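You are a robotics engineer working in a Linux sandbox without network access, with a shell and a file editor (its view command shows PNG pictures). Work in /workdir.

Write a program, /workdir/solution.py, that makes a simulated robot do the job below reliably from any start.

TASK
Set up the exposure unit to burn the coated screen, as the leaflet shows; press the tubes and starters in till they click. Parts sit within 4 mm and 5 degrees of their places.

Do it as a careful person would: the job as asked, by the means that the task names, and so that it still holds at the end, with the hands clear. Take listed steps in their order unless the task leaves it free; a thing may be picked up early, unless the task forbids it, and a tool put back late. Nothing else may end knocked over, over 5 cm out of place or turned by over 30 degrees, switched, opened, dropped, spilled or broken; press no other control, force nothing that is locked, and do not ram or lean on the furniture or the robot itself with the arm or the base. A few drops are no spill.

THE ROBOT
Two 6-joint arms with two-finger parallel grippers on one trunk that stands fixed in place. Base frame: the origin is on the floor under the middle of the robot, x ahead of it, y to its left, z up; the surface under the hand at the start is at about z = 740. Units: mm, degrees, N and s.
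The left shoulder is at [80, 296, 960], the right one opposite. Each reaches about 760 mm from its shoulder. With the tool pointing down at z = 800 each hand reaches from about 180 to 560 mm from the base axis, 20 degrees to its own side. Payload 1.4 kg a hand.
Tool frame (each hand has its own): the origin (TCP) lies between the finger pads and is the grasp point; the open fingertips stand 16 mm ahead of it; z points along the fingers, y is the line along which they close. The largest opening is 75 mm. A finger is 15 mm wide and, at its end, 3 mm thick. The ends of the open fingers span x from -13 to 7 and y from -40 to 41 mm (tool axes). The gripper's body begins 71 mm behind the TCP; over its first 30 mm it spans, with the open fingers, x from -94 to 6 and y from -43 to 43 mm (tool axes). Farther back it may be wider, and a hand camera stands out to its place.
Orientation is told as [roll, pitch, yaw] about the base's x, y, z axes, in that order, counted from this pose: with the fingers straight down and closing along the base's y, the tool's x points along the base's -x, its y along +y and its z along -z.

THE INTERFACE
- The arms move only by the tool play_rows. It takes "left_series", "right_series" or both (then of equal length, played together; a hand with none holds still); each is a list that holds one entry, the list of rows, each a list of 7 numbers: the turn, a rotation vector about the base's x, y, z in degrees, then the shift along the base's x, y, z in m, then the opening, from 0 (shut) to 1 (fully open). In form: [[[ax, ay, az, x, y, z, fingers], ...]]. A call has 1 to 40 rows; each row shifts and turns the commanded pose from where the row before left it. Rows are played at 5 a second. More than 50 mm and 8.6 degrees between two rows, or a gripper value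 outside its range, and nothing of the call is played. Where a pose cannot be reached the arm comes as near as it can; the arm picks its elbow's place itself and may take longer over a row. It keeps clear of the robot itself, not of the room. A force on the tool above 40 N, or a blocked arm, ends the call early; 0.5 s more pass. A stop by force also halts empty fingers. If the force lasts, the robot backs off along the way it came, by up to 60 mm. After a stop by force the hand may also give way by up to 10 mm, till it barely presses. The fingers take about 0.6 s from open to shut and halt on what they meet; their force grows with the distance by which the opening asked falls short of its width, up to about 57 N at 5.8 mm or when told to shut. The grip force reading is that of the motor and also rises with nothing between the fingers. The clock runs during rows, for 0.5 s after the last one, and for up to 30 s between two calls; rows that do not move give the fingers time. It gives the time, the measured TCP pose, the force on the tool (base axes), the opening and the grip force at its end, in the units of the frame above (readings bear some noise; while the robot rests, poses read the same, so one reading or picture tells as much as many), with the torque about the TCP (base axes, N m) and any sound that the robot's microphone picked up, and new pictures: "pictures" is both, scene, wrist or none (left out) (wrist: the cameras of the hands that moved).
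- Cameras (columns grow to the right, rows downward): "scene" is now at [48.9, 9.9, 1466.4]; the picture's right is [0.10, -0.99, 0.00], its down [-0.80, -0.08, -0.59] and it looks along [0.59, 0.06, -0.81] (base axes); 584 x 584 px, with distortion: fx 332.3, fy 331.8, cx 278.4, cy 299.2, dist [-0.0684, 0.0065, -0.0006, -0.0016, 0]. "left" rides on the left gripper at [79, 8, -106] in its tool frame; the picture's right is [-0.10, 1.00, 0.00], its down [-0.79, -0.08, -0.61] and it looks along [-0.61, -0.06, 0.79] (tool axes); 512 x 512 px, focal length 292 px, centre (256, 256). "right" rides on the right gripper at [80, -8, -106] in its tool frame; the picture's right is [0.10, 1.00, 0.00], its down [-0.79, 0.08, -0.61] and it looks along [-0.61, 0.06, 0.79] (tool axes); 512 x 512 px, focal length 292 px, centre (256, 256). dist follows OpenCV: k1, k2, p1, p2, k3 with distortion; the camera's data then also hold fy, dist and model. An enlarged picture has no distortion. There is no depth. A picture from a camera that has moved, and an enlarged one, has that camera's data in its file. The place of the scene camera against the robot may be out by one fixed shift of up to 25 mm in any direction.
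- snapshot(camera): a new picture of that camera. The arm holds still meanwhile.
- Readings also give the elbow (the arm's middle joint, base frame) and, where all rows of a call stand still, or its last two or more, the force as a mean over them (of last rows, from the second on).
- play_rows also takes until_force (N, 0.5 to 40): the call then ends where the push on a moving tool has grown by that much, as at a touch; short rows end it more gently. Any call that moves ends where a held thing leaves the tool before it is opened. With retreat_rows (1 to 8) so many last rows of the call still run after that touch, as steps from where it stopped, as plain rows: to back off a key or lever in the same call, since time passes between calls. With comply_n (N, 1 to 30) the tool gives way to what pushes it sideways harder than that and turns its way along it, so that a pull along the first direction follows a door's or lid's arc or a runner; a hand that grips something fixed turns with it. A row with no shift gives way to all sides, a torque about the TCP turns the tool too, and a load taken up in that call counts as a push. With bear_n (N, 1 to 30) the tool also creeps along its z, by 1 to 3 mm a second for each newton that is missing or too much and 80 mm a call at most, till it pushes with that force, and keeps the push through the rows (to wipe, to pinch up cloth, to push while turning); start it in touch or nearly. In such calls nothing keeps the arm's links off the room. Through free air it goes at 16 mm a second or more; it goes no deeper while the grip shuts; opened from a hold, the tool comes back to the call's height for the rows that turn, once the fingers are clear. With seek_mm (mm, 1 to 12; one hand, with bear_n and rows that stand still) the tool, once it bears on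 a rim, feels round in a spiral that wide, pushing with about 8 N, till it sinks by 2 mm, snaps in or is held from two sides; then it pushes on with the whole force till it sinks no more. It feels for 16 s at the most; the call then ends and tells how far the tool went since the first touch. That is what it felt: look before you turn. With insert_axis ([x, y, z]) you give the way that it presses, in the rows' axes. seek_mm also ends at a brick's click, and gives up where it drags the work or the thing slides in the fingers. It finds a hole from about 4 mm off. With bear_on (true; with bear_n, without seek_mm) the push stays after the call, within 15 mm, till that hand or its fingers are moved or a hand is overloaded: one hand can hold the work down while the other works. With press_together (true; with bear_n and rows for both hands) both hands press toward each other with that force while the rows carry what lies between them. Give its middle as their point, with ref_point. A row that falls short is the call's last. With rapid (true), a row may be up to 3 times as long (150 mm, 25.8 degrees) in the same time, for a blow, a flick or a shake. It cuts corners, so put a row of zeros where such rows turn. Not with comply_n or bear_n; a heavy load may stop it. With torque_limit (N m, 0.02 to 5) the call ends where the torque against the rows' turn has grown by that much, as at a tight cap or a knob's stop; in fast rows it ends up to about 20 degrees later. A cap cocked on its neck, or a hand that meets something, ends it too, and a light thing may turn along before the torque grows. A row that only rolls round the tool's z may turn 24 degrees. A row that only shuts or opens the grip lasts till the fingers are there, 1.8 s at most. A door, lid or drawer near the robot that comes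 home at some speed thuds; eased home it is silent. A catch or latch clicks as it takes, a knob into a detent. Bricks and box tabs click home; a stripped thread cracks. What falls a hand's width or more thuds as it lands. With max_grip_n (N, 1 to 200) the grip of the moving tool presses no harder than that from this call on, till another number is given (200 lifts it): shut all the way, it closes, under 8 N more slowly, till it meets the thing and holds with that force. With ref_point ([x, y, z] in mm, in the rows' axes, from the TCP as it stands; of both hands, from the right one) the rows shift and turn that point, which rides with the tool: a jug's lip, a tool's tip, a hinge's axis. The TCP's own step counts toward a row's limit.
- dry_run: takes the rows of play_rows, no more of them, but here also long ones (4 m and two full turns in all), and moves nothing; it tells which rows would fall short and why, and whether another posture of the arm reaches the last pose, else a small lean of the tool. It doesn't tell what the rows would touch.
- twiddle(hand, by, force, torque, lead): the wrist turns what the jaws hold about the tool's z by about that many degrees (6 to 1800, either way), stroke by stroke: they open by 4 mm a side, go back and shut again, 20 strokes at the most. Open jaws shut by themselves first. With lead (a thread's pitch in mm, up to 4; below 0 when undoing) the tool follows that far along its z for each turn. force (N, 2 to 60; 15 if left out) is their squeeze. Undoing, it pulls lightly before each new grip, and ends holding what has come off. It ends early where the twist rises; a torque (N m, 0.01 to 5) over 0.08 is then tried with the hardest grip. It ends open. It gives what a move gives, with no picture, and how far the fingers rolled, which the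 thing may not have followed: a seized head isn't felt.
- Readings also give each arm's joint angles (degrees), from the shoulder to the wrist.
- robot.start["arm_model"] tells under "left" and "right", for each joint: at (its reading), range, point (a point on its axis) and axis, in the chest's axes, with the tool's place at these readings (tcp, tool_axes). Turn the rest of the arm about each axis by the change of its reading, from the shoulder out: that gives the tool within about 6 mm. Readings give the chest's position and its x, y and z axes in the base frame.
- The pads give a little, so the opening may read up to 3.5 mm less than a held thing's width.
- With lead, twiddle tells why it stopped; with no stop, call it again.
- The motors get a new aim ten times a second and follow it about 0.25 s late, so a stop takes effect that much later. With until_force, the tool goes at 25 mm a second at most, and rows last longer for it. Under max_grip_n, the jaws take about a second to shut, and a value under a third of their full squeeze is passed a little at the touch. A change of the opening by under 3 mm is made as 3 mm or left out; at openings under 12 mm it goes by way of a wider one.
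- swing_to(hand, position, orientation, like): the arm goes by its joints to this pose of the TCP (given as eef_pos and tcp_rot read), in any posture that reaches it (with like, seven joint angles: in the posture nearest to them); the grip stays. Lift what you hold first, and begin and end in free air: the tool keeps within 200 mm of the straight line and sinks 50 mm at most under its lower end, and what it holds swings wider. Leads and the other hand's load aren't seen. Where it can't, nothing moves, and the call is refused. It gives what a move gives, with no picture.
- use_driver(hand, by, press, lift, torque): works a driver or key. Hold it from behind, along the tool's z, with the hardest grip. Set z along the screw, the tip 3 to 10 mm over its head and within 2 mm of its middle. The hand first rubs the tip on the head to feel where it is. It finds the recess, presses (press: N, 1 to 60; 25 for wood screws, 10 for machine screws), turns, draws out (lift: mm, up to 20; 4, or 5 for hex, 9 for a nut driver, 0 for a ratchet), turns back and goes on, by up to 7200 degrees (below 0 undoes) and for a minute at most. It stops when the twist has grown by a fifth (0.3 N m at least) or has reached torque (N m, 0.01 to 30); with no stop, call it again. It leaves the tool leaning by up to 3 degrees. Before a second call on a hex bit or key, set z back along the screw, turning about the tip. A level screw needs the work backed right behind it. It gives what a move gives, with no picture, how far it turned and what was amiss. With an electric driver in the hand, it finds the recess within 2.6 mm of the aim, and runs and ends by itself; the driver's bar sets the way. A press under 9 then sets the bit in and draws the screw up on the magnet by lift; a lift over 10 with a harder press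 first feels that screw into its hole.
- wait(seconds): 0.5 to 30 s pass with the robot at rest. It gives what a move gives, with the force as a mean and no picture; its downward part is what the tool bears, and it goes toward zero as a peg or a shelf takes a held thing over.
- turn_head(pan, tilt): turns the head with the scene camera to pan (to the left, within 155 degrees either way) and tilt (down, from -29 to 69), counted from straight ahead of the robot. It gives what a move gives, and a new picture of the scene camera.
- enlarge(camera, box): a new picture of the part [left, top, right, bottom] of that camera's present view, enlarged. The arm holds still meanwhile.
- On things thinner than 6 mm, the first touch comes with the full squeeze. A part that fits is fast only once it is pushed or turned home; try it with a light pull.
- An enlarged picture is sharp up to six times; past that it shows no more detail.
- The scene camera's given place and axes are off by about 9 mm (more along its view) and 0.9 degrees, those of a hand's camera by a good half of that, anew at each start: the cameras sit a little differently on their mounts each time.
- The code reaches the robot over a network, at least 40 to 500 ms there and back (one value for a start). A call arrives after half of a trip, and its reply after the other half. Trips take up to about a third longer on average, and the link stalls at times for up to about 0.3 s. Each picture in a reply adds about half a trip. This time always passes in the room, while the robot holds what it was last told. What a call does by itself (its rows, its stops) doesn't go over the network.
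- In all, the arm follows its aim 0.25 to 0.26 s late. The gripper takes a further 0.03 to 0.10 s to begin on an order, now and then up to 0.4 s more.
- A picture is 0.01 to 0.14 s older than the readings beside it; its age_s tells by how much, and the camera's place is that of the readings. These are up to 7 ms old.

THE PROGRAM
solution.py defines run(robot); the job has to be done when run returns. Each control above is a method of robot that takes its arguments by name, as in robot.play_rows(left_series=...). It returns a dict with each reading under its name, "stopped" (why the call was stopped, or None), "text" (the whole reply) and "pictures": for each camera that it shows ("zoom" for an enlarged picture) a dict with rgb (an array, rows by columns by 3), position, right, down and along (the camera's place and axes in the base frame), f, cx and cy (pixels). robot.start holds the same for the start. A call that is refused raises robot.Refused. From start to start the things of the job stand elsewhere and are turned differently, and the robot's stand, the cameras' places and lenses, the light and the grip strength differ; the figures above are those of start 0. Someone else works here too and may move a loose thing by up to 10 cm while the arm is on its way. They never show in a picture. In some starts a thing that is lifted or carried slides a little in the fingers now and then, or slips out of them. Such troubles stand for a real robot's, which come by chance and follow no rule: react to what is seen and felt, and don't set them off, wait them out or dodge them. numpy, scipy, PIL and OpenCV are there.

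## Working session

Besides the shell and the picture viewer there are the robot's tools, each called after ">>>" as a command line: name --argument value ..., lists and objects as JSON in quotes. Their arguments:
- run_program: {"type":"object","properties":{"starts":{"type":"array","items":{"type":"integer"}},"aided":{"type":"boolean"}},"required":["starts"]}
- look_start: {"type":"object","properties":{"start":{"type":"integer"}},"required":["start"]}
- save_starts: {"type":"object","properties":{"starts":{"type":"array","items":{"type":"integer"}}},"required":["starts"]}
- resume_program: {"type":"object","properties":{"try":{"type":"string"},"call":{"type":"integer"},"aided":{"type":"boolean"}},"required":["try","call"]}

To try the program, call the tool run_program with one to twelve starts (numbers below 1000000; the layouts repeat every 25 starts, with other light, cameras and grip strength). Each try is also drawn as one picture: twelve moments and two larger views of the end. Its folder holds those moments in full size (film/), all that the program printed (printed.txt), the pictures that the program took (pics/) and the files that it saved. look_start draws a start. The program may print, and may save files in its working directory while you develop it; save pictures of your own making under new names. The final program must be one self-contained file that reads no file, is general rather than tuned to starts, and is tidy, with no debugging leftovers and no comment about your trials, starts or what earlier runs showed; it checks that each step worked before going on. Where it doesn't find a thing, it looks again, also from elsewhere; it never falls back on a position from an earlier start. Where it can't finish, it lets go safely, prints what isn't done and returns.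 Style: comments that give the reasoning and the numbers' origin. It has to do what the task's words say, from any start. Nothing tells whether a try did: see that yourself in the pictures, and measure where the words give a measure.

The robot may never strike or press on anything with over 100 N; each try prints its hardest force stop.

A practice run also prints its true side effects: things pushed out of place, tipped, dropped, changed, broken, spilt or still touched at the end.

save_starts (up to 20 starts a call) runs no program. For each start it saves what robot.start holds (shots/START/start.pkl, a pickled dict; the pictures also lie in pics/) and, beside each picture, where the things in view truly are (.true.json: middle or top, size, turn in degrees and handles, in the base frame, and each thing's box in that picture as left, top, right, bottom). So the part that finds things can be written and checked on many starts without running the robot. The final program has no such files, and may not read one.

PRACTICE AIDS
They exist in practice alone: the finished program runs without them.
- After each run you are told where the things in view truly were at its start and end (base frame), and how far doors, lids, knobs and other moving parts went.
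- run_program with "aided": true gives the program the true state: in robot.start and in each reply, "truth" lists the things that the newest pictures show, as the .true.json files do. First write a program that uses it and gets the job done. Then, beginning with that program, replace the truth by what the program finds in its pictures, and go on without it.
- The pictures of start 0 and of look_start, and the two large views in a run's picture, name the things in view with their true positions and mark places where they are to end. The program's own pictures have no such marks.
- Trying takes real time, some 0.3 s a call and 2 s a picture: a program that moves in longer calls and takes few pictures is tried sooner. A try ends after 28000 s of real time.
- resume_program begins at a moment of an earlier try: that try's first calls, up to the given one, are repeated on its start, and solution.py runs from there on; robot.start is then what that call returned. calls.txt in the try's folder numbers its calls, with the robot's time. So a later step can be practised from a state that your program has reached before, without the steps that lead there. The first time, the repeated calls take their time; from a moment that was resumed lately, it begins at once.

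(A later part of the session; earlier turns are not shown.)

View /workdir/v/a.png

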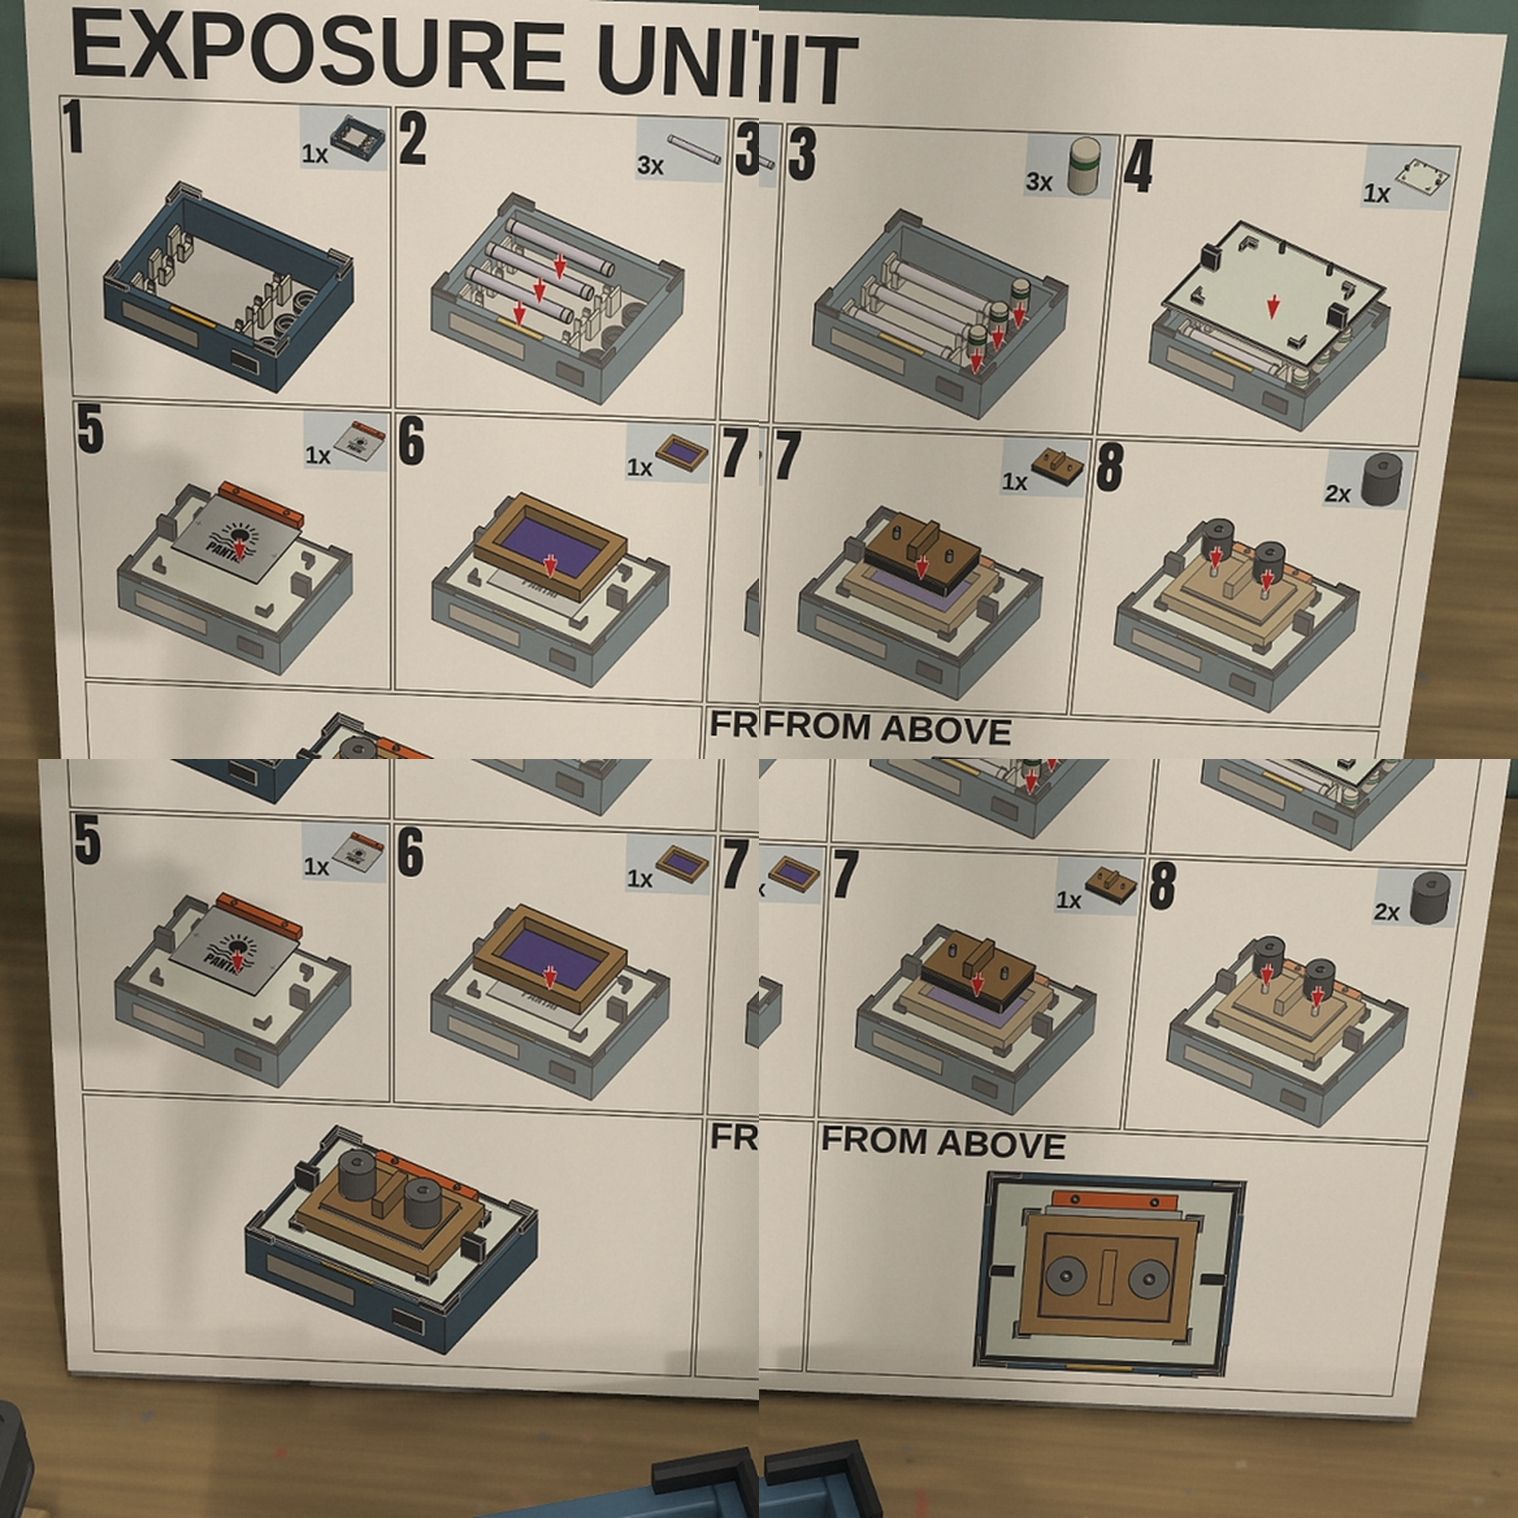

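View /workdir/v/b.png

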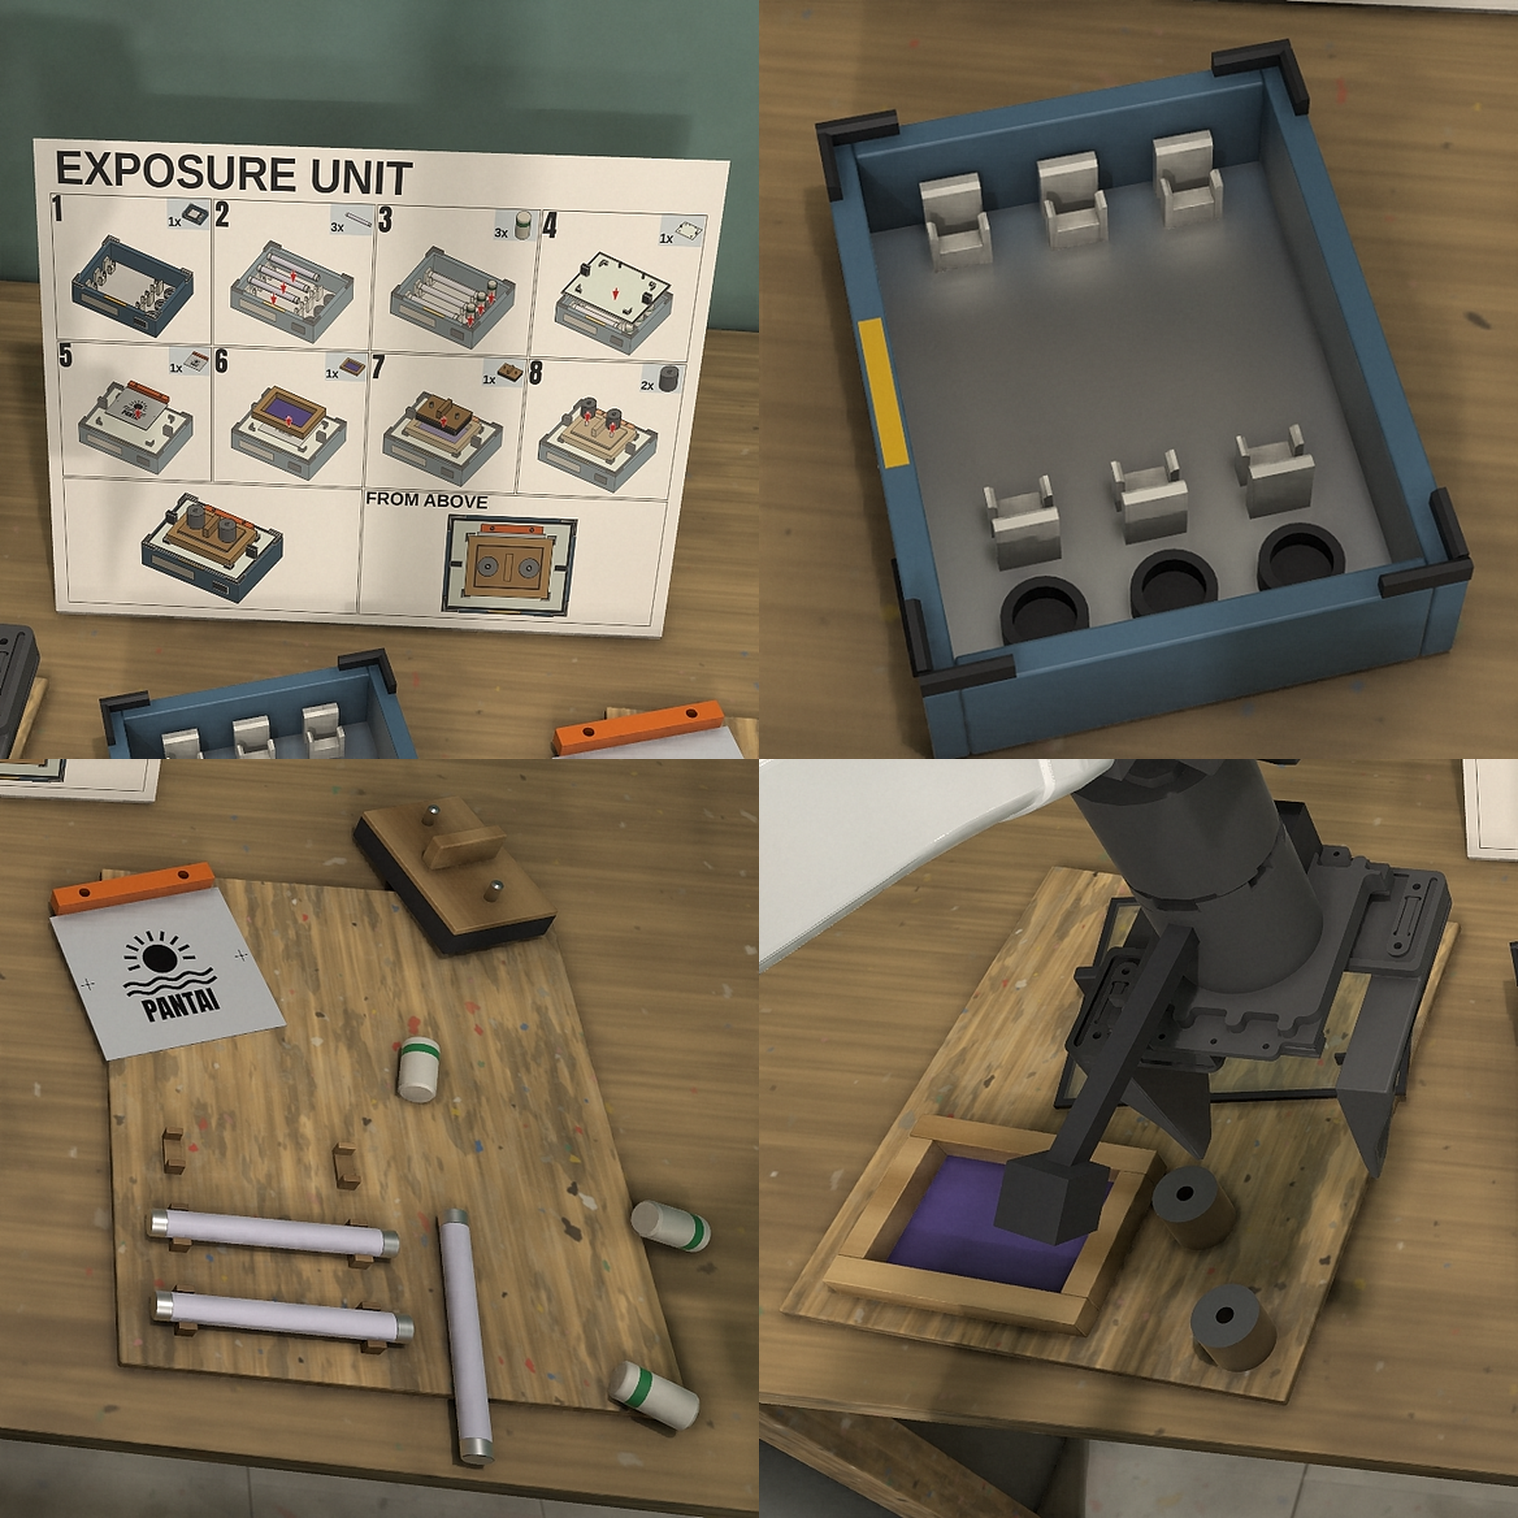

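```bash
cd /workdir; ls shots/1/pics; python3 - <<'EOF'
from PIL import Image
M=Image.new('RGB',(1752,4*450))
for s in range(8):
    im=Image.open(f'shots/{s}/pics/000_scene.png').convert('RGB').crop((0,160,584,460)).resize((876,450),Image.LANCZOS)
    M.paste(im,((s%2)*876,(s//2)*450))
M.save('v/a.png')
import json
for s in range(8):
    print(s)
    seen=set()
    for c in ['scene','left','right']:
        for t in json.load(open(f'shots/{s}/pics/000_{c}.true.json'))['things']:
            k=(t['name'],tuple(t['centre']))
            if k in seen: continue
            seen.add(k)
            print('  ',t['name'],[int(x) for x in t['centre']],[int(x) for x in t['size']],t['yaw'],t['tilt'],t['foot_top_z'],{k:v for k,v in t.items() if k not in('name','centre','size','yaw','tilt','foot_top_z','box')} or '')
EOF
```

```text
000_left.json
000_left.png
000_left.true.json
000_right.json
000_right.png
000_right.true.json
000_scene.json
000_scene.png
000_scene.true.json
0
   exposure case [482, 80, 772] [228, 182, 65] -161.0 0 [740.0, 805.0] 
   glass plate [542, 378, 764] [216, 168, 30] -81.0 0 [749.0, 779.0] 
   film positive [558, -153, 755] [120, 126, 13] -71.0 0 [749.0, 762.0] 
   coated screen [361, 467, 759] [150, 110, 20] -94.0 0 [749.0, 769.0] 
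   pressure pad [647, -349, 771] [115, 75, 47] -160.0 7 [740.0, 803.0] 
   steel weight [377, 355, 767] [36, 36, 36] 18.0 0 [749.0, 785.0] 
   steel weight [309, 309, 767] [36, 36, 36] -22.0 0 [749.0, 785.0] 
   lamp tube [324, -205, 761] [136, 16, 16] -89.0 7 [752.0, 769.0] 
   lamp starter [303, -395, 759] [21, 21, 36] -23.0 90 [747.0, 771.0] 
   lamp tube [372, -204, 761] [136, 16, 16] -89.0 7 [752.0, 769.0] 
   lamp starter [403, -432, 755] [21, 21, 36] -117.0 110 [738.0, 773.0] 
   lamp tube [328, -304, 757] [136, 16, 16] 176.0 9 [748.0, 766.0] 
   lamp starter [488, -304, 759] [21, 21, 36] -102.0 90 [748.0, 771.0] 
   lamp board [465, -268, 750] [300, 340, 21] -89.0 0 [740.0, 761.0] 
   glass board [457, 415, 744] [300, 340, 9] -94.0 0 [740.0, 749.0] 
   folded teal t-shirt [505, -679, 792] [215, 244, 21] -90.0 0 [781.0, 802.0] 
1
   exposure case [474, -16, 772] [228, 182, 65] -16.0 0 [740.0, 805.0] 
   glass plate [544, 308, 764] [216, 168, 30] -88.0 0 [749.0, 779.0] 
   film positive [579, -224, 755] [120, 126, 13] 173.0 0 [749.0, 762.0] 
   coated screen [363, 426, 759] [150, 110, 20] 178.0 0 [749.0, 769.0] 
   pressure pad [600, -438, 772] [115, 75, 47] -148.0 0 [749.0, 796.0] 
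   steel weight [311, 208, 767] [36, 36, 36] -141.0 0 [749.0, 785.0] 
   steel weight [371, 179, 767] [36, 36, 36] 159.0 0 [749.0, 785.0] 
   lamp tube [337, -255, 761] [136, 16, 16] -91.0 7 [752.0, 769.0] 
   lamp starter [431, -274, 759] [21, 21, 36] 68.0 90 [747.0, 771.0] 
   lamp tube [385, -256, 761] [136, 16, 16] -91.0 7 [752.0, 769.0] 
   lamp starter [406, -557, 750] [21, 21, 36] -82.0 90 [736.0, 765.0] 
   lamp tube [508, -452, 757] [136, 16, 16] 91.0 9 [748.0, 766.0] 
   lamp starter [361, -458, 759] [21, 21, 36] 14.0 90 [747.0, 771.0] 
   lamp board [477, -322, 750] [300, 340, 21] -91.0 0 [740.0, 761.0] 
   glass board [469, 306, 744] [300, 340, 9] -88.0 0 [740.0, 749.0] 
   folded teal t-shirt [505, -729, 792] [215, 244, 21] -90.0 0 [781.0, 802.0] 
2
   exposure case [492, 116, 772] [228, 182, 65] 150.0 0 [740.0, 805.0] 
   glass plate [621, 473, 764] [216, 168, 30] 155.0 0 [749.0, 779.0] 
   film positive [563, -170, 755] [120, 126, 13] -90.0 0 [749.0, 762.0] 
   coated screen [347, 504, 759] [150, 110, 20] 102.0 0 [749.0, 769.0] 
   pressure pad [682, -324, 770] [115, 75, 47] 141.0 6 [740.0, 800.0] 
   steel weight [419, 307, 767] [36, 36, 36] -83.0 0 [749.0, 785.0] 
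   steel weight [295, 316, 767] [36, 36, 36] -62.0 0 [749.0, 785.0] 
   lamp tube [344, -178, 761] [136, 16, 16] -90.0 7 [752.0, 769.0] 
   lamp starter [465, -217, 759] [21, 21, 36] 62.0 90 [747.0, 771.0] 
   lamp tube [392, -179, 761] [136, 16, 16] -90.0 7 [752.0, 769.0] 
   lamp starter [403, -380, 759] [21, 21, 36] 171.0 90 [747.0, 771.0] 
   lamp tube [508, -315, 757] [136, 16, 16] -118.0 9 [748.0, 766.0] 
   lamp starter [423, -319, 759] [21, 21, 36] -9.0 90 [745.0, 774.0] 
   lamp board [484, -244, 750] [300, 340, 21] -90.0 0 [740.0, 761.0] 
   glass board [454, 438, 744] [300, 340, 9] -89.0 0 [740.0, 749.0] 
   folded teal t-shirt [505, -629, 792] [215, 244, 21] -90.0 0 [781.0, 802.0] 
3
   exposure case [573, -12, 772] [228, 182, 65] 97.0 0 [740.0, 805.0] 
   glass plate [677, 404, 764] [216, 168, 30] -161.0 0 [749.0, 779.0] 
   film positive [627, -237, 755] [120, 126, 13] 27.0 0 [749.0, 762.0] 
   coated screen [411, 399, 759] [150, 110, 20] 108.0 0 [749.0, 769.0] 
   pressure pad [714, -438, 770] [115, 75, 47] -96.0 9 [740.0, 800.0] 
   steel weight [400, 259, 767] [36, 36, 36] -124.0 0 [749.0, 785.0] 
   steel weight [550, 223, 767] [36, 36, 36] 141.0 0 [749.0, 785.0] 
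   lamp tube [485, -434, 757] [136, 16, 16] -93.0 9 [748.0, 766.0] 
   lamp starter [520, -380, 759] [21, 21, 36] 110.0 90 [747.0, 771.0] 
   lamp tube [405, -180, 756] [136, 16, 16] 89.0 12 [739.0, 773.0] 
   lamp starter [392, -381, 759] [21, 21, 36] -88.0 90 [749.0, 770.0] 
   lamp tube [475, -270, 761] [136, 16, 16] -89.0 7 [752.0, 769.0] 
   lamp starter [445, -511, 750] [21, 21, 36] -158.0 90 [738.0, 762.0] 
   lamp board [521, -334, 750] [300, 340, 21] -89.0 0 [740.0, 761.0] 
   glass board [533, 344, 744] [300, 340, 9] -91.0 0 [740.0, 749.0] 
   folded teal t-shirt [555, -729, 792] [215, 244, 21] -90.0 0 [781.0, 802.0] 
4
   exposure case [361, 49, 772] [228, 182, 65] -79.0 0 [740.0, 805.0] 
   glass plate [568, 454, 764] [216, 168, 30] 125.0 0 [749.0, 779.0] 
   film positive [505, -212, 755] [120, 126, 13] -93.0 0 [749.0, 762.0] 
   coated screen [315, 484, 759] [150, 110, 20] -120.0 0 [749.0, 769.0] 
   pressure pad [565, -372, 772] [115, 75, 47] -5.0 0 [749.0, 796.0] 
   steel weight [465, 229, 758] [36, 36, 36] 77.0 0 [740.0, 776.0] 
   steel weight [334, 329, 767] [36, 36, 36] 165.0 0 [749.0, 785.0] 
   lamp tube [260, -380, 757] [136, 16, 16] -49.0 9 [748.0, 766.0] 
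   lamp starter [385, -393, 759] [21, 21, 36] 68.0 90 [747.0, 771.0] 
   lamp tube [333, -211, 761] [136, 16, 16] -93.0 7 [752.0, 769.0] 
   lamp starter [463, -379, 759] [21, 21, 36] 176.0 90 [745.0, 774.0] 
   lamp tube [381, -214, 761] [136, 16, 16] -93.0 7 [752.0, 769.0] 
   lamp starter [443, -312, 759] [21, 21, 36] 35.0 90 [745.0, 774.0] 
   glass board [433, 418, 744] [300, 340, 9] -91.0 0 [740.0, 749.0] 
   lamp board [422, -282, 750] [300, 340, 21] -93.0 0 [740.0, 761.0] 
   folded teal t-shirt [455, -679, 792] [215, 244, 21] -90.0 0 [781.0, 802.0] 
5
   exposure case [464, -52, 772] [228, 182, 65] -175.0 0 [740.0, 805.0] 
   glass plate [542, 324, 764] [216, 168, 30] -88.0 0 [749.0, 779.0] 
   film positive [544, -245, 755] [120, 126, 13] -90.0 0 [749.0, 762.0] 
   coated screen [366, 362, 759] [150, 110, 20] -88.0 0 [749.0, 769.0] 
   pressure pad [613, -445, 772] [115, 75, 47] 145.0 0 [749.0, 796.0] 
   steel weight [264, 245, 757] [36, 36, 36] 84.0 90 [733.0, 780.0] 
   steel weight [308, 178, 767] [36, 36, 36] 36.0 0 [749.0, 785.0] 
   lamp tube [325, -266, 761] [136, 16, 16] -90.0 7 [752.0, 769.0] 
   lamp starter [415, -294, 759] [21, 21, 36] 87.0 90 [747.0, 771.0] 
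   lamp tube [373, -266, 761] [136, 16, 16] -90.0 7 [752.0, 769.0] 
   lamp starter [342, -460, 759] [21, 21, 36] -61.0 90 [747.0, 771.0] 
   lamp tube [446, -415, 757] [136, 16, 16] -38.0 9 [748.0, 766.0] 
   lamp starter [270, -362, 750] [21, 21, 36] 165.0 90 [738.0, 762.0] 
   lamp board [466, -331, 750] [300, 340, 21] -90.0 0 [740.0, 761.0] 
   glass board [467, 321, 744] [300, 340, 9] -88.0 0 [740.0, 749.0] 
6
   exposure case [491, -12, 772] [228, 182, 65] -16.0 0 [740.0, 805.0] 
   glass plate [584, 362, 764] [216, 168, 30] -140.0 0 [749.0, 779.0] 
   film positive [551, -278, 755] [120, 126, 13] -89.0 0 [749.0, 762.0] 
   coated screen [338, 356, 759] [150, 110, 20] -6.0 0 [749.0, 769.0] 
   pressure pad [619, -445, 772] [115, 75, 47] -60.0 0 [749.0, 796.0] 
   steel weight [405, 250, 767] [36, 36, 36] -144.0 0 [749.0, 785.0] 
   steel weight [341, 220, 767] [36, 36, 36] 31.0 0 [749.0, 785.0] 
   lamp tube [342, -389, 757] [136, 16, 16] 177.0 9 [748.0, 766.0] 
   lamp starter [519, -148, 750] [21, 21, 36] 39.0 90 [736.0, 765.0] 
   lamp tube [379, -290, 761] [136, 16, 16] -89.0 7 [752.0, 769.0] 
   lamp starter [278, -482, 750] [21, 21, 36] 157.0 90 [738.0, 762.0] 
   lamp tube [505, -484, 757] [136, 16, 16] -105.0 9 [748.0, 766.0] 
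   lamp starter [452, -260, 759] [21, 21, 36] -134.0 90 [746.0, 773.0] 
   lamp board [473, -354, 750] [300, 340, 21] -89.0 0 [740.0, 761.0] 
   glass board [470, 335, 744] [300, 340, 9] -90.0 0 [740.0, 749.0] 
   folded teal t-shirt [505, -729, 792] [215, 244, 21] -90.0 0 [781.0, 802.0] 
7
   exposure case [566, -89, 772] [228, 182, 65] -21.0 0 [740.0, 805.0] 
   glass plate [642, 299, 764] [216, 168, 30] 174.0 0 [749.0, 779.0] 
   film positive [634, -322, 755] [120, 126, 13] -107.0 0 [749.0, 762.0] 
   coated screen [415, 361, 759] [150, 110, 20] -53.0 0 [749.0, 769.0] 
   pressure pad [645, -485, 772] [115, 75, 47] -25.0 0 [749.0, 796.0] 
   steel weight [369, 197, 767] [36, 36, 36] 5.0 0 [749.0, 785.0] 
   steel weight [520, 149, 767] [36, 36, 36] 64.0 0 [749.0, 785.0] 
   lamp tube [393, -526, 757] [136, 16, 16] 103.0 9 [748.0, 766.0] 
   lamp starter [480, -537, 759] [21, 21, 36] 6.0 90 [747.0, 771.0] 
   lamp tube [426, -349, 761] [136, 16, 16] -90.0 7 [752.0, 769.0] 
   lamp starter [536, -435, 759] [21, 21, 36] 17.0 90 [746.0, 773.0] 
   lamp tube [474, -349, 761] [136, 16, 16] -90.0 7 [752.0, 769.0] 
   lamp starter [518, -571, 757] [21, 21, 36] -90.0 119 [739.0, 776.0] 
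   lamp board [518, -415, 750] [300, 340, 21] -90.0 0 [740.0, 761.0] 
   glass board [504, 254, 744] [300, 340, 9] -91.0 0 [740.0, 749.0] 
```

View /workdir/v/a.png

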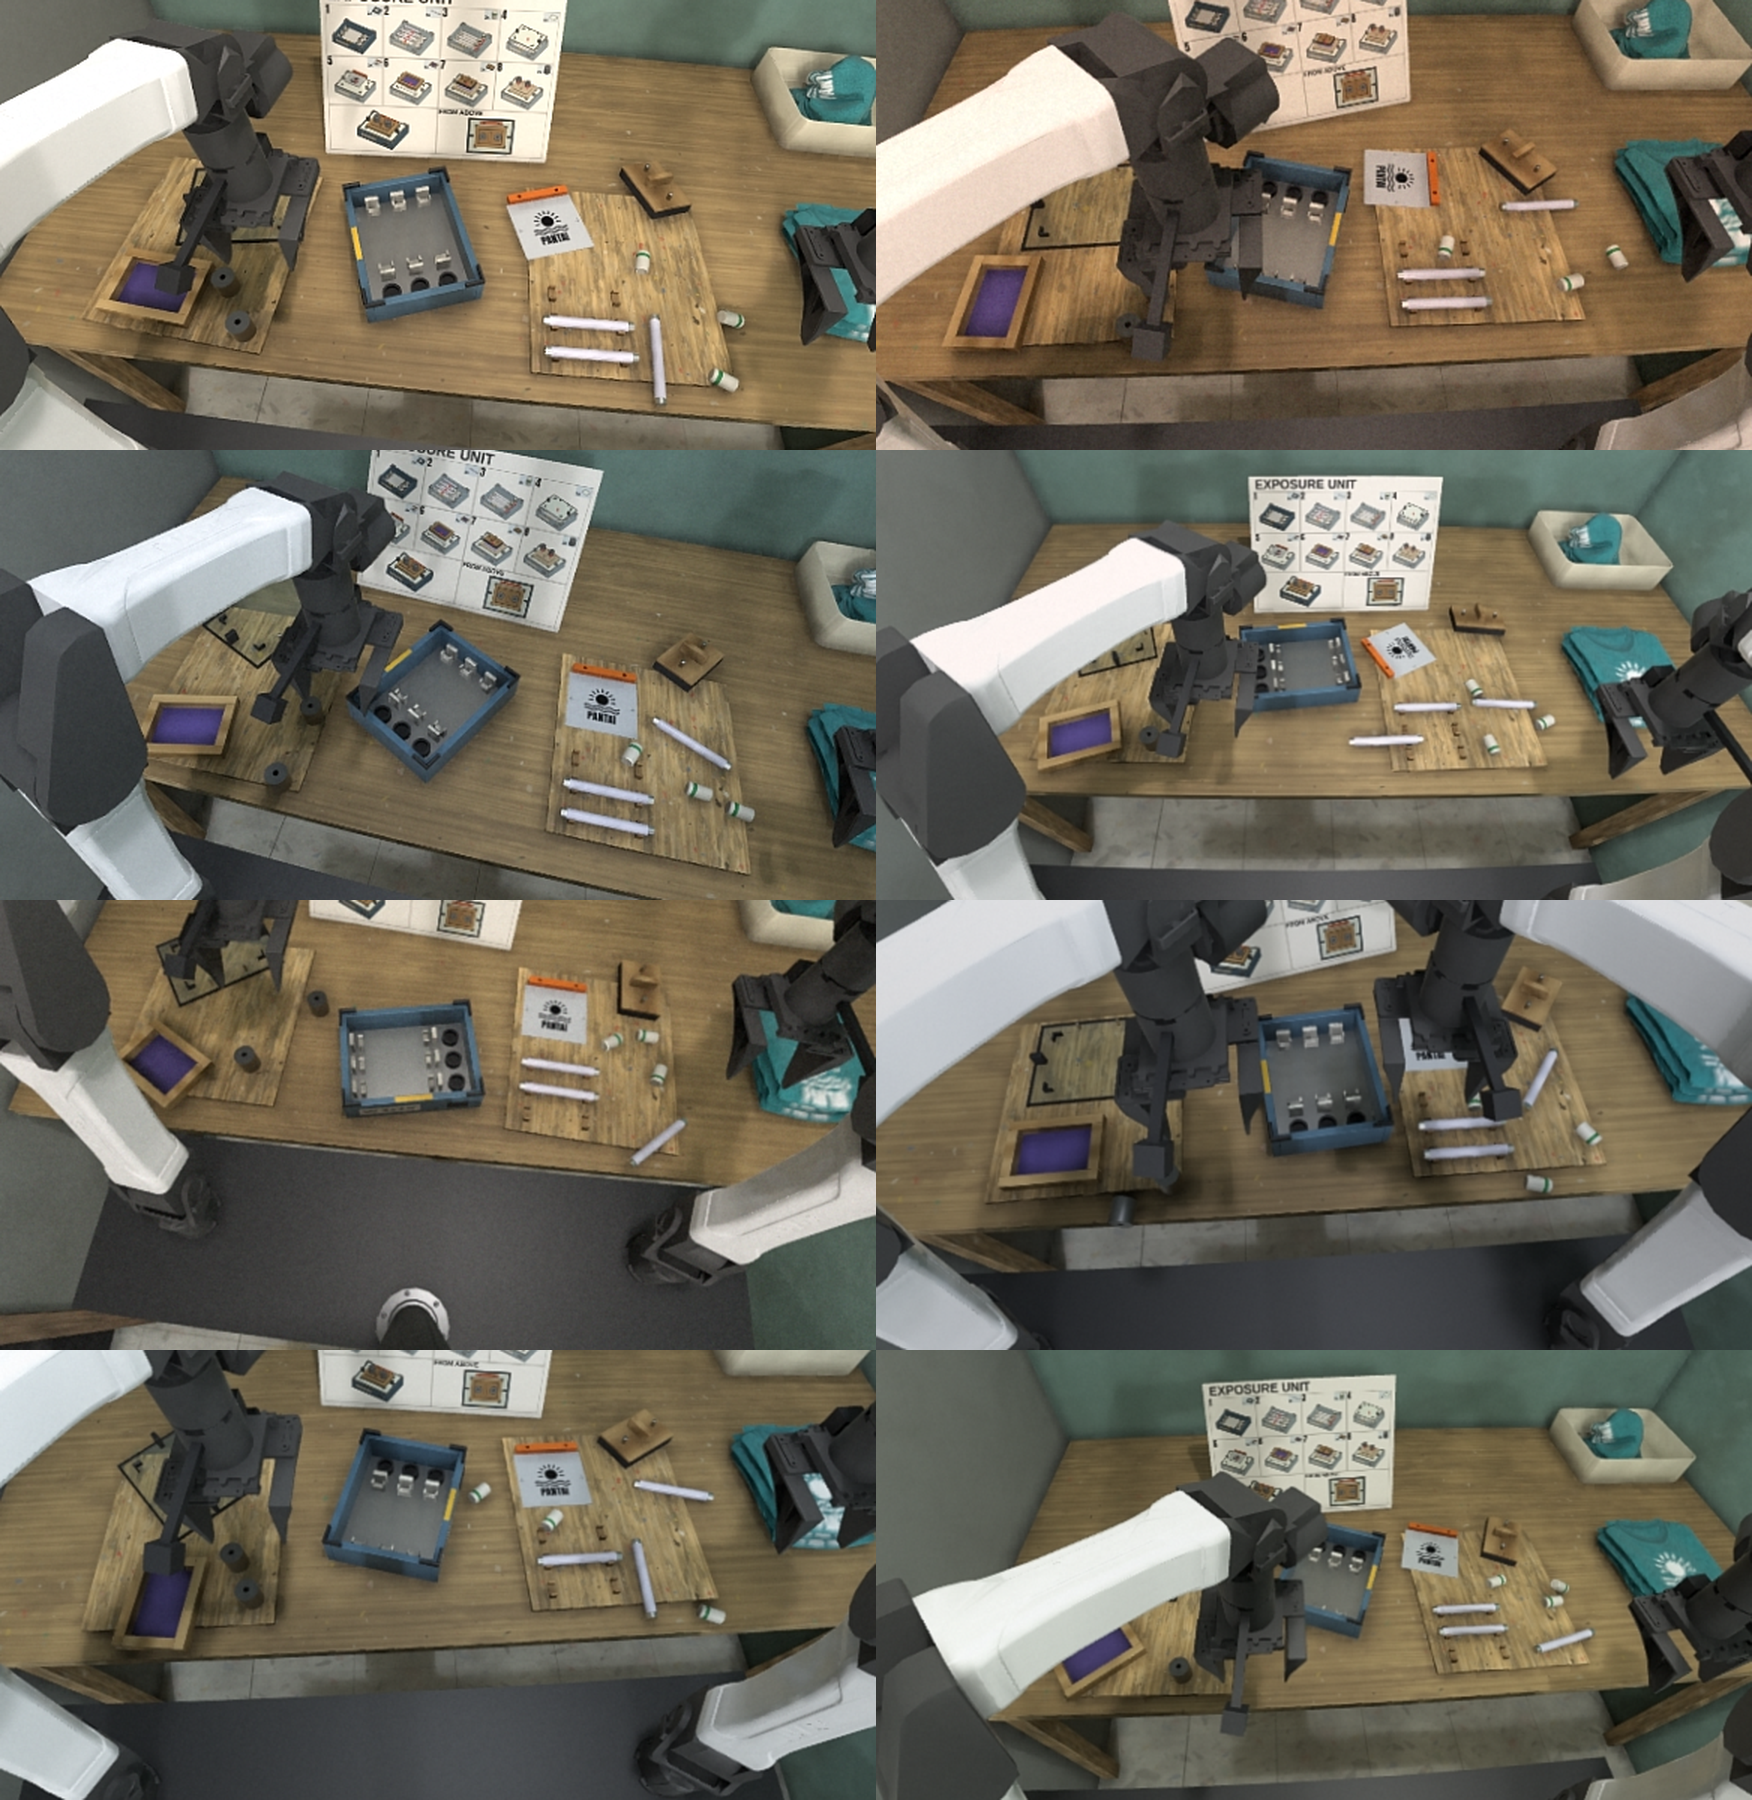

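>>> save_starts --starts '[8,9,10,11,12,13,14]'

```text
shots/8: start.pkl, pics/000_scene.true.json, pics/000_right.true.json, pics/000_left.true.json
shots/9: start.pkl, pics/000_scene.true.json, pics/000_right.true.json, pics/000_left.true.json
shots/10: start.pkl, pics/000_scene.true.json, pics/000_right.true.json, pics/000_left.true.json
shots/11: start.pkl, pics/000_scene.true.json, pics/000_right.true.json, pics/000_left.true.json
shots/12: start.pkl, pics/000_scene.true.json, pics/000_right.true.json, pics/000_left.true.json
shots/13: start.pkl, pics/000_scene.true.json, pics/000_right.true.json, pics/000_left.true.json
shots/14: start.pkl, pics/000_scene.true.json, pics/000_right.true.json, pics/000_left.true.json
```

```bash
cd /workdir; python3 - <<'EOF'
from PIL import Image
M=Image.new('RGB',(1752,4*450))
for k,s in enumerate(range(8,15)):
    im=Image.open(f'shots/{s}/pics/000_scene.png').convert('RGB').crop((0,160,584,460)).resize((876,450),Image.LANCZOS)
    M.paste(im,((k%2)*876,(k//2)*450))
M.resize((1314,1350),Image.LANCZOS).save('v/a.png')
import json,pickle
for s in range(8,15):
    seen=set();o=[]
    for c in ['scene','left','right']:
        for t in json.load(open(f'shots/{s}/pics/000_{c}.true.json'))['things']:
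            k=(t['name'],tuple(t['centre']))
            if k in seen: continue
            seen.add(k)
            o.append('%s %d,%d,%d y%d t%d'%(t['name'].split()[-1],*t['centre'],t['yaw'],t['tilt']))
    print(s,'; '.join(o))
for s in range(15):
    d=pickle.load(open(f'shots/{s}/start.pkl','rb'))
    p=d['pictures']['scene']
    print(s,d['chest position'],d['head pan, tilt'],p['position'],p['f'],p['rgb'].shape,d['pictures']['left']['f'],d['pictures']['left']['rgb'].shape,d['left_eef_pos'],d['right_eef_pos'])
EOF
python3 -c "import cv2,scipy,numpy;print(cv2.__version__,scipy.__version__,numpy.__version__)"; pip list 2>/dev/null | head -30
```

```text
8 case 416,87,772 y-123 t0; plate 525,468,764 y167 t0; positive 499,-160,755 y-90 t0; screen 300,560,759 y43 t0; pad 552,-286,772 y-3 t0; weight 265,431,767 y5 t0; weight 298,353,767 y-158 t0; tube 279,-170,761 y-90 t7; starter 452,-252,759 y119 t90; tube 327,-239,760 y-90 t9; starter 321,-383,759 y-80 t90; tube 252,-260,757 y-89 t9; starter 426,-298,759 y46 t90; board 420,-235,750 y-90 t0; t-shirt 455,-629,792 y-90 t0; t-shirt 462,-623,771 y-89 t0
9 case 476,45,772 y52 t0; plate 615,439,764 y-30 t0; positive 551,-195,755 y-89 t0; screen 361,528,759 y-150 t0; pad 669,-385,770 y162 t6; weight 411,335,767 y-93 t0; weight 313,293,767 y72 t0; tube 331,-211,761 y-89 t7; starter 354,-363,759 y18 t90; tube 535,-347,757 y97 t0; starter 423,-337,759 y-11 t90; tube 427,-208,761 y-89 t7; starter 471,-317,759 y69 t90; board 474,-272,750 y-89 t0; t-shirt 505,-679,792 y-90 t0; t-shirt 512,-673,771 y-89 t0
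10 case 428,101,772 y89 t0; plate 616,517,764 y-19 t0; positive 624,-70,755 y146 t0; screen 403,498,759 y-87 t0; pad 719,-307,769 y98 t7; weight 450,355,767 y-87 t0; weight 386,309,767 y-121 t0; tube 379,-170,761 y-90 t7; starter 573,-346,759 y128 t90; tube 427,-170,761 y-90 t7; starter 563,-254,759 y-99 t90; tube 475,-170,761 y-90 t7; starter 485,-368,759 y177 t90; board 505,458,744 y-87 t0; board 520,-235,750 y-90 t0; t-shirt 555,-629,792 y-90 t0
11 case 627,-7,772 y-180 t0; plate 652,316,764 y-90 t0; positive 650,-243,755 y-96 t0; screen 453,454,759 y-76 t0; pad 651,-419,772 y-127 t0; weight 487,327,767 y-177 t0; weight 421,200,767 y-97 t0; tube 436,-247,761 y-90 t7; starter 443,-399,759 y75 t90; tube 485,-208,760 y-83 t9; starter 393,-438,755 y168 t108; tube 532,-246,761 y-90 t7; starter 480,-358,759 y90 t90; board 577,317,744 y-90 t0; board 577,-311,750 y-90 t0
12 case 583,64,772 y25 t0; plate 729,437,764 y-104 t0; positive 632,-171,755 y-159 t0; screen 530,483,759 y95 t0; pad 755,-372,771 y-43 t7; weight 500,350,767 y-64 t0; weight 416,293,767 y4 t0; tube 429,-220,761 y-90 t7; starter 614,-432,759 y68 t90; tube 479,-259,760 y84 t3; starter 413,-336,759 y128 t90; tube 524,-431,757 y75 t9; starter 457,-525,750 y-100 t90; board 570,-285,750 y-90 t0; board 575,417,744 y-94 t0; t-shirt 605,-679,792 y-90 t0
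13 case 457,68,772 y8 t0; plate 660,414,764 y76 t0; positive 568,-237,755 y-85 t0; screen 409,502,759 y-105 t0; pad 692,-381,771 y-13 t7; weight 449,252,767 y150 t0; weight 383,192,757 y175 t90; tube 369,-250,761 y-89 t7; starter 477,-392,759 y172 t90; tube 417,-250,761 y-89 t7; starter 354,-421,759 y-120 t90; tube 465,-249,761 y-89 t7; starter 523,-401,759 y66 t90; board 511,-314,750 y-89 t0; board 522,381,744 y-90 t0; t-shirt 555,-679,792 y-90 t0
14 case 532,58,772 y-141 t0; plate 639,433,764 y73 t0; positive 610,-200,755 y-99 t0; screen 421,506,759 y162 t0; pad 676,-381,772 y83 t0; weight 446,247,767 y-172 t0; weight 354,328,767 y-121 t0; tube 385,-241,757 y-157 t9; starter 341,-454,750 y-98 t90; tube 503,-421,757 y-93 t9; starter 506,-183,759 y70 t90; tube 471,-221,761 y-90 t7; starter 382,-375,759 y-37 t90; board 515,-286,750 y-90 t0; t-shirt 555,-679,792 y-90 t0; t-shirt 562,-673,771 y-89 t0
0 [-0.2, 0.0, 960.0] [5.9, 53.9] [  48.9    9.9 1466.4] 332.3 (584, 584, 3) 292.3 (512, 512, 3) [317.4, 232.9, 974.5] [285.0, -426.8, 971.3]
1 [0.1, 0.0, 960.0] [-1.7, 57.0] [  44.4   -2.7 1461.4] 343.4 (584, 584, 3) 292.3 (512, 512, 3) [260.1, 72.1, 1015.2] [252.4, -475.2, 1022.4]
2 [0.1, 0.0, 960.0] [13.1, 53.4] [  47.7   21.8 1467.3] 330.5 (584, 584, 3) 292.3 (512, 512, 3) [334.3, 210.0, 974.9] [290.7, -413.8, 971.7]
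3 [0.1, -0.1, 960.0] [0.1, 53.3] [5.0400e+01 3.0000e-01 1.4675e+03] 276.2 (584, 584, 3) 292.3 (512, 512, 3) [316.7, 104.4, 975.5] [258.0, -469.0, 973.2]
4 [0.2, 0.2, 960.0] [7.0, 68.8] [  23.1    8.5 1444.9] 296.6 (584, 584, 3) 292.3 (512, 512, 3) [349.7, 258.8, 975.3] [284.4, -424.4, 970.7]
5 [-0.1, 0.1, 960.2] [-2.0, 61.2] [  37.4   -2.9 1455.1] 334.9 (584, 584, 3) 292.3 (512, 512, 3) [259.1, 82.2, 1020.7] [295.8, -155.4, 998.3]
6 [0.1, 0.1, 960.2] [-2.9, 62.5] [  35.    -4.2 1453.2] 338.1 (584, 584, 3) 292.3 (512, 512, 3) [298.4, 149.8, 1019.7] [263.6, -464.3, 1009.0]
7 [0.1, -0.0, 960.0] [-3.2, 52.7] [  51.3   -5.4 1468.6] 283.6 (584, 584, 3) 292.3 (512, 512, 3) [268.5, 53.7, 975.8] [227.7, -501.1, 973.9]
8 [-0.2, -0.0, 959.8] [16.8, 62.7] [  31.3   23.4 1452.9] 289.8 (584, 584, 3) 292.3 (512, 512, 3) [314.5, 237.3, 1002.1] [293.9, -409.2, 997.7]
9 [-0.0, -0.0, 960.0] [13.4, 59.5] [  38.2   20.  1457.7] 277.6 (584, 584, 3) 292.3 (512, 512, 3) [298.6, 148.4, 1003.4] [274.6, -442.8, 1008.2]
10 [0.0, -0.0, 959.9] [10.9, 55.3] [  45.6   17.7 1464.2] 291.1 (584, 584, 3) 292.3 (512, 512, 3) [312.8, 240.9, 975.5] [285.4, -423.0, 972.5]
11 [-0.0, 0.0, 960.0] [3.4, 57.5] [  43.5    5.3 1460.7] 306.1 (584, 584, 3) 292.3 (512, 512, 3) [301.0, 142.2, 975.2] [267.1, -461.1, 972.9]
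12 [-0.0, 0.2, 960.0] [-1.5, 50.2] [  54.9   -2.7 1472.7] 352.1 (584, 584, 3) 292.3 (512, 512, 3) [294.1, 157.6, 975.4] [273.5, -451.5, 972.5]
13 [0.2, 0.1, 960.1] [7.4, 60.3] [  38.4   11.  1456.5] 286.3 (584, 584, 3) 292.3 (512, 512, 3) [301.1, 141.8, 974.8] [273.1, -446.1, 971.8]
14 [0.1, -0.0, 959.9] [3.8, 54.3] [  48.6    6.3 1465.7] 309.6 (584, 584, 3) 292.3 (512, 512, 3) [251.5, 104.1, 1025.0] [270.4, -450.3, 1013.0]
4.12.0 1.16.1 2.3.5
```

View /workdir/v/a.png

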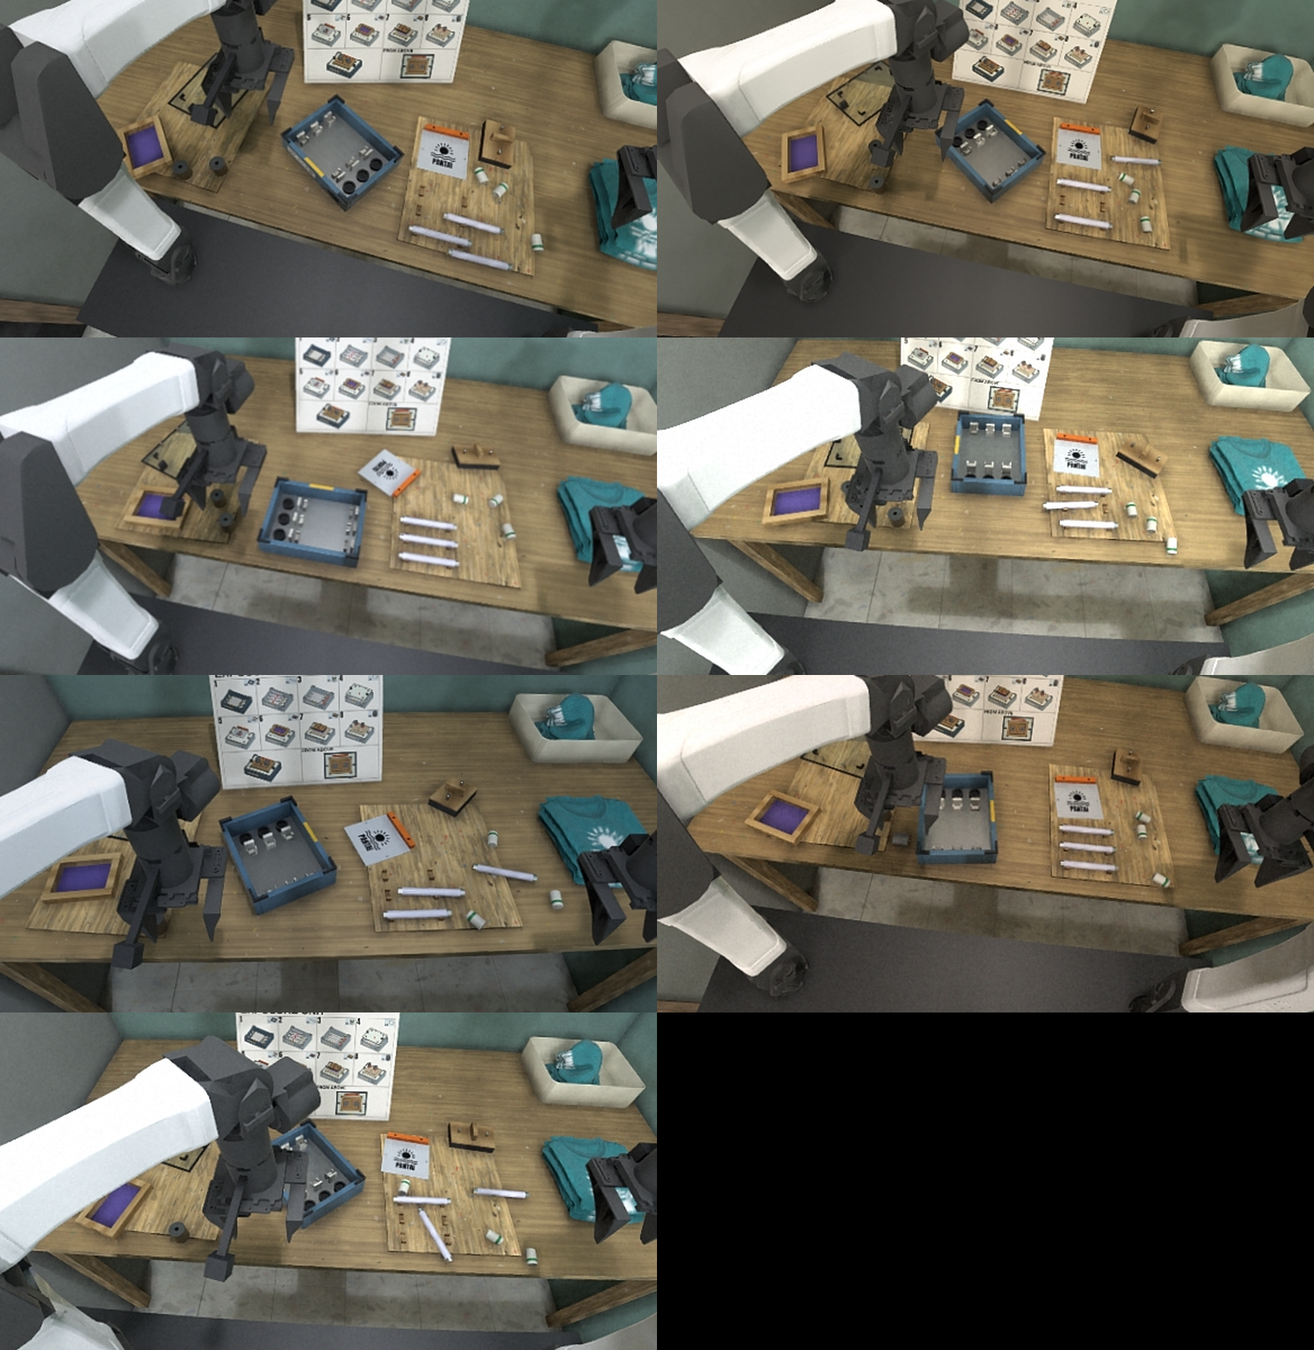

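```bash
cd /workdir; python3 - <<'EOF'
import pickle,numpy as np
from scipy.spatial.transform import Rotation as Rot
np.set_printoptions(precision=2,suppress=True,linewidth=150)
# bring the model to the zero posture
for s in (0,1,5):
  d=pickle.load(open(f'shots/{s}/start.pkl','rb'))
  for h in ('left','right'):
    m=d['arm_model'][h]
    at=np.array(m['at']);P=np.array(m['point']);A=np.array(m['axis'])
    q=np.array([0,0,0,90,90,90,0.])
    R=np.eye(3);t=np.zeros(3);out=[]
    for i in range(7):
        if i==2: continue
        p=R@P[i]+t;a=R@A[i];a/=np.linalg.norm(a)
        out.append((p,a))
        r=Rot.from_rotvec(a*np.radians(q[i]-at[i])).as_matrix()
        R=r@R;t=r@(t-p)+p
    print(s,h,' '.join(f'{p}{a}' for p,a in out))
    print('   tcp',R@np.array(m['tcp'])+t,(R@np.array(m['tool_axes']).T).T.ravel())
EOF
```

```text
0 left [ 60.  300.  -40.9][ 0.  0. -1.] [ 79.99 299.99  -0.  ][-0.  1.  0.] [ 80.   300.   264.04][-0.  1. -0.] [325.01 299.95 324.04][-0.  1. -0.] [364.48 300.04 250.  ][ 1. -0.  0.] [324.97 299.96 214.72][-0. -0.  1.]
   tcp [280.99 299.98  83.72] [-1.  0. -0.  0.  1.  0.  0.  0. -1.]
0 right [  60.  -300.   -40.9][0. 0. 1.] [  80.   -299.94    0.  ][0. 1. 0.] [  79.94 -299.99  263.99][0. 1. 0.] [ 325.01 -299.96  324.02][ 0.  1. -0.] [ 364.51 -300.    250.05][-1.  0. -0.] [ 324.96 -299.99  214.72][ 0. -0. -1.]
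   tcp [ 281.   -300.     83.69] [-1. -0. -0. -0.  1. -0.  0. -0. -1.]
1 left [ 60.  300.  -40.9][ 0.  0. -1.] [ 79.95 299.98   0.  ][-0.  1.  0.] [ 80.02 299.95 264.06][-0.  1.  0.] [325.   299.95 324.06][-0.  1. -0.] [364.5  300.04 250.04][ 1. -0. -0.] [325.01 299.98 214.74][ 0. -0.  1.]
   tcp [281.05 300.04  83.72] [-1.  0.  0.  0.  1.  0. -0.  0. -1.]
1 right [  60.  -300.   -40.9][0. 0. 1.] [  80.04 -299.97    0.  ][0. 1. 0.] [  79.98 -299.97  264.01][0. 1. 0.] [ 325.03 -300.    323.97][ 0.  1. -0.] [ 364.5  -300.01  249.91][-1.  0.  0.] [ 324.97 -300.    214.66][-0.  0. -1.]
   tcp [ 280.94 -300.01   83.66] [-1.  0.  0.  0.  1.  0. -0.  0. -1.]
5 left [ 60.  300.  -40.9][ 0.  0. -1.] [ 79.97 299.96   0.  ][0. 1. 0.] [ 79.96 299.99 263.97][0. 1. 0.] [324.98 299.96 324.02][0. 1. 0.] [364.5  299.98 250.08][ 1. -0.  0.] [324.99 299.92 214.72][-0. -0.  1.]
   tcp [281.01 299.99  83.74] [-1.  0. -0.  0.  1.  0.  0.  0. -1.]
5 right [  60.  -300.   -40.9][0. 0. 1.] [  80.04 -299.95    0.  ][-0.  1.  0.] [  80.02 -299.97  264.03][-0.  1.  0.] [ 325.01 -299.98  324.  ][-0.  1. -0.] [ 364.49 -300.01  250.02][-1. -0.  0.] [ 325.02 -300.02  214.7 ][-0. -0. -1.]
   tcp [ 280.96 -300.06   83.68] [-1.  0.  0. -0.  1. -0. -0. -0. -1.]
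```

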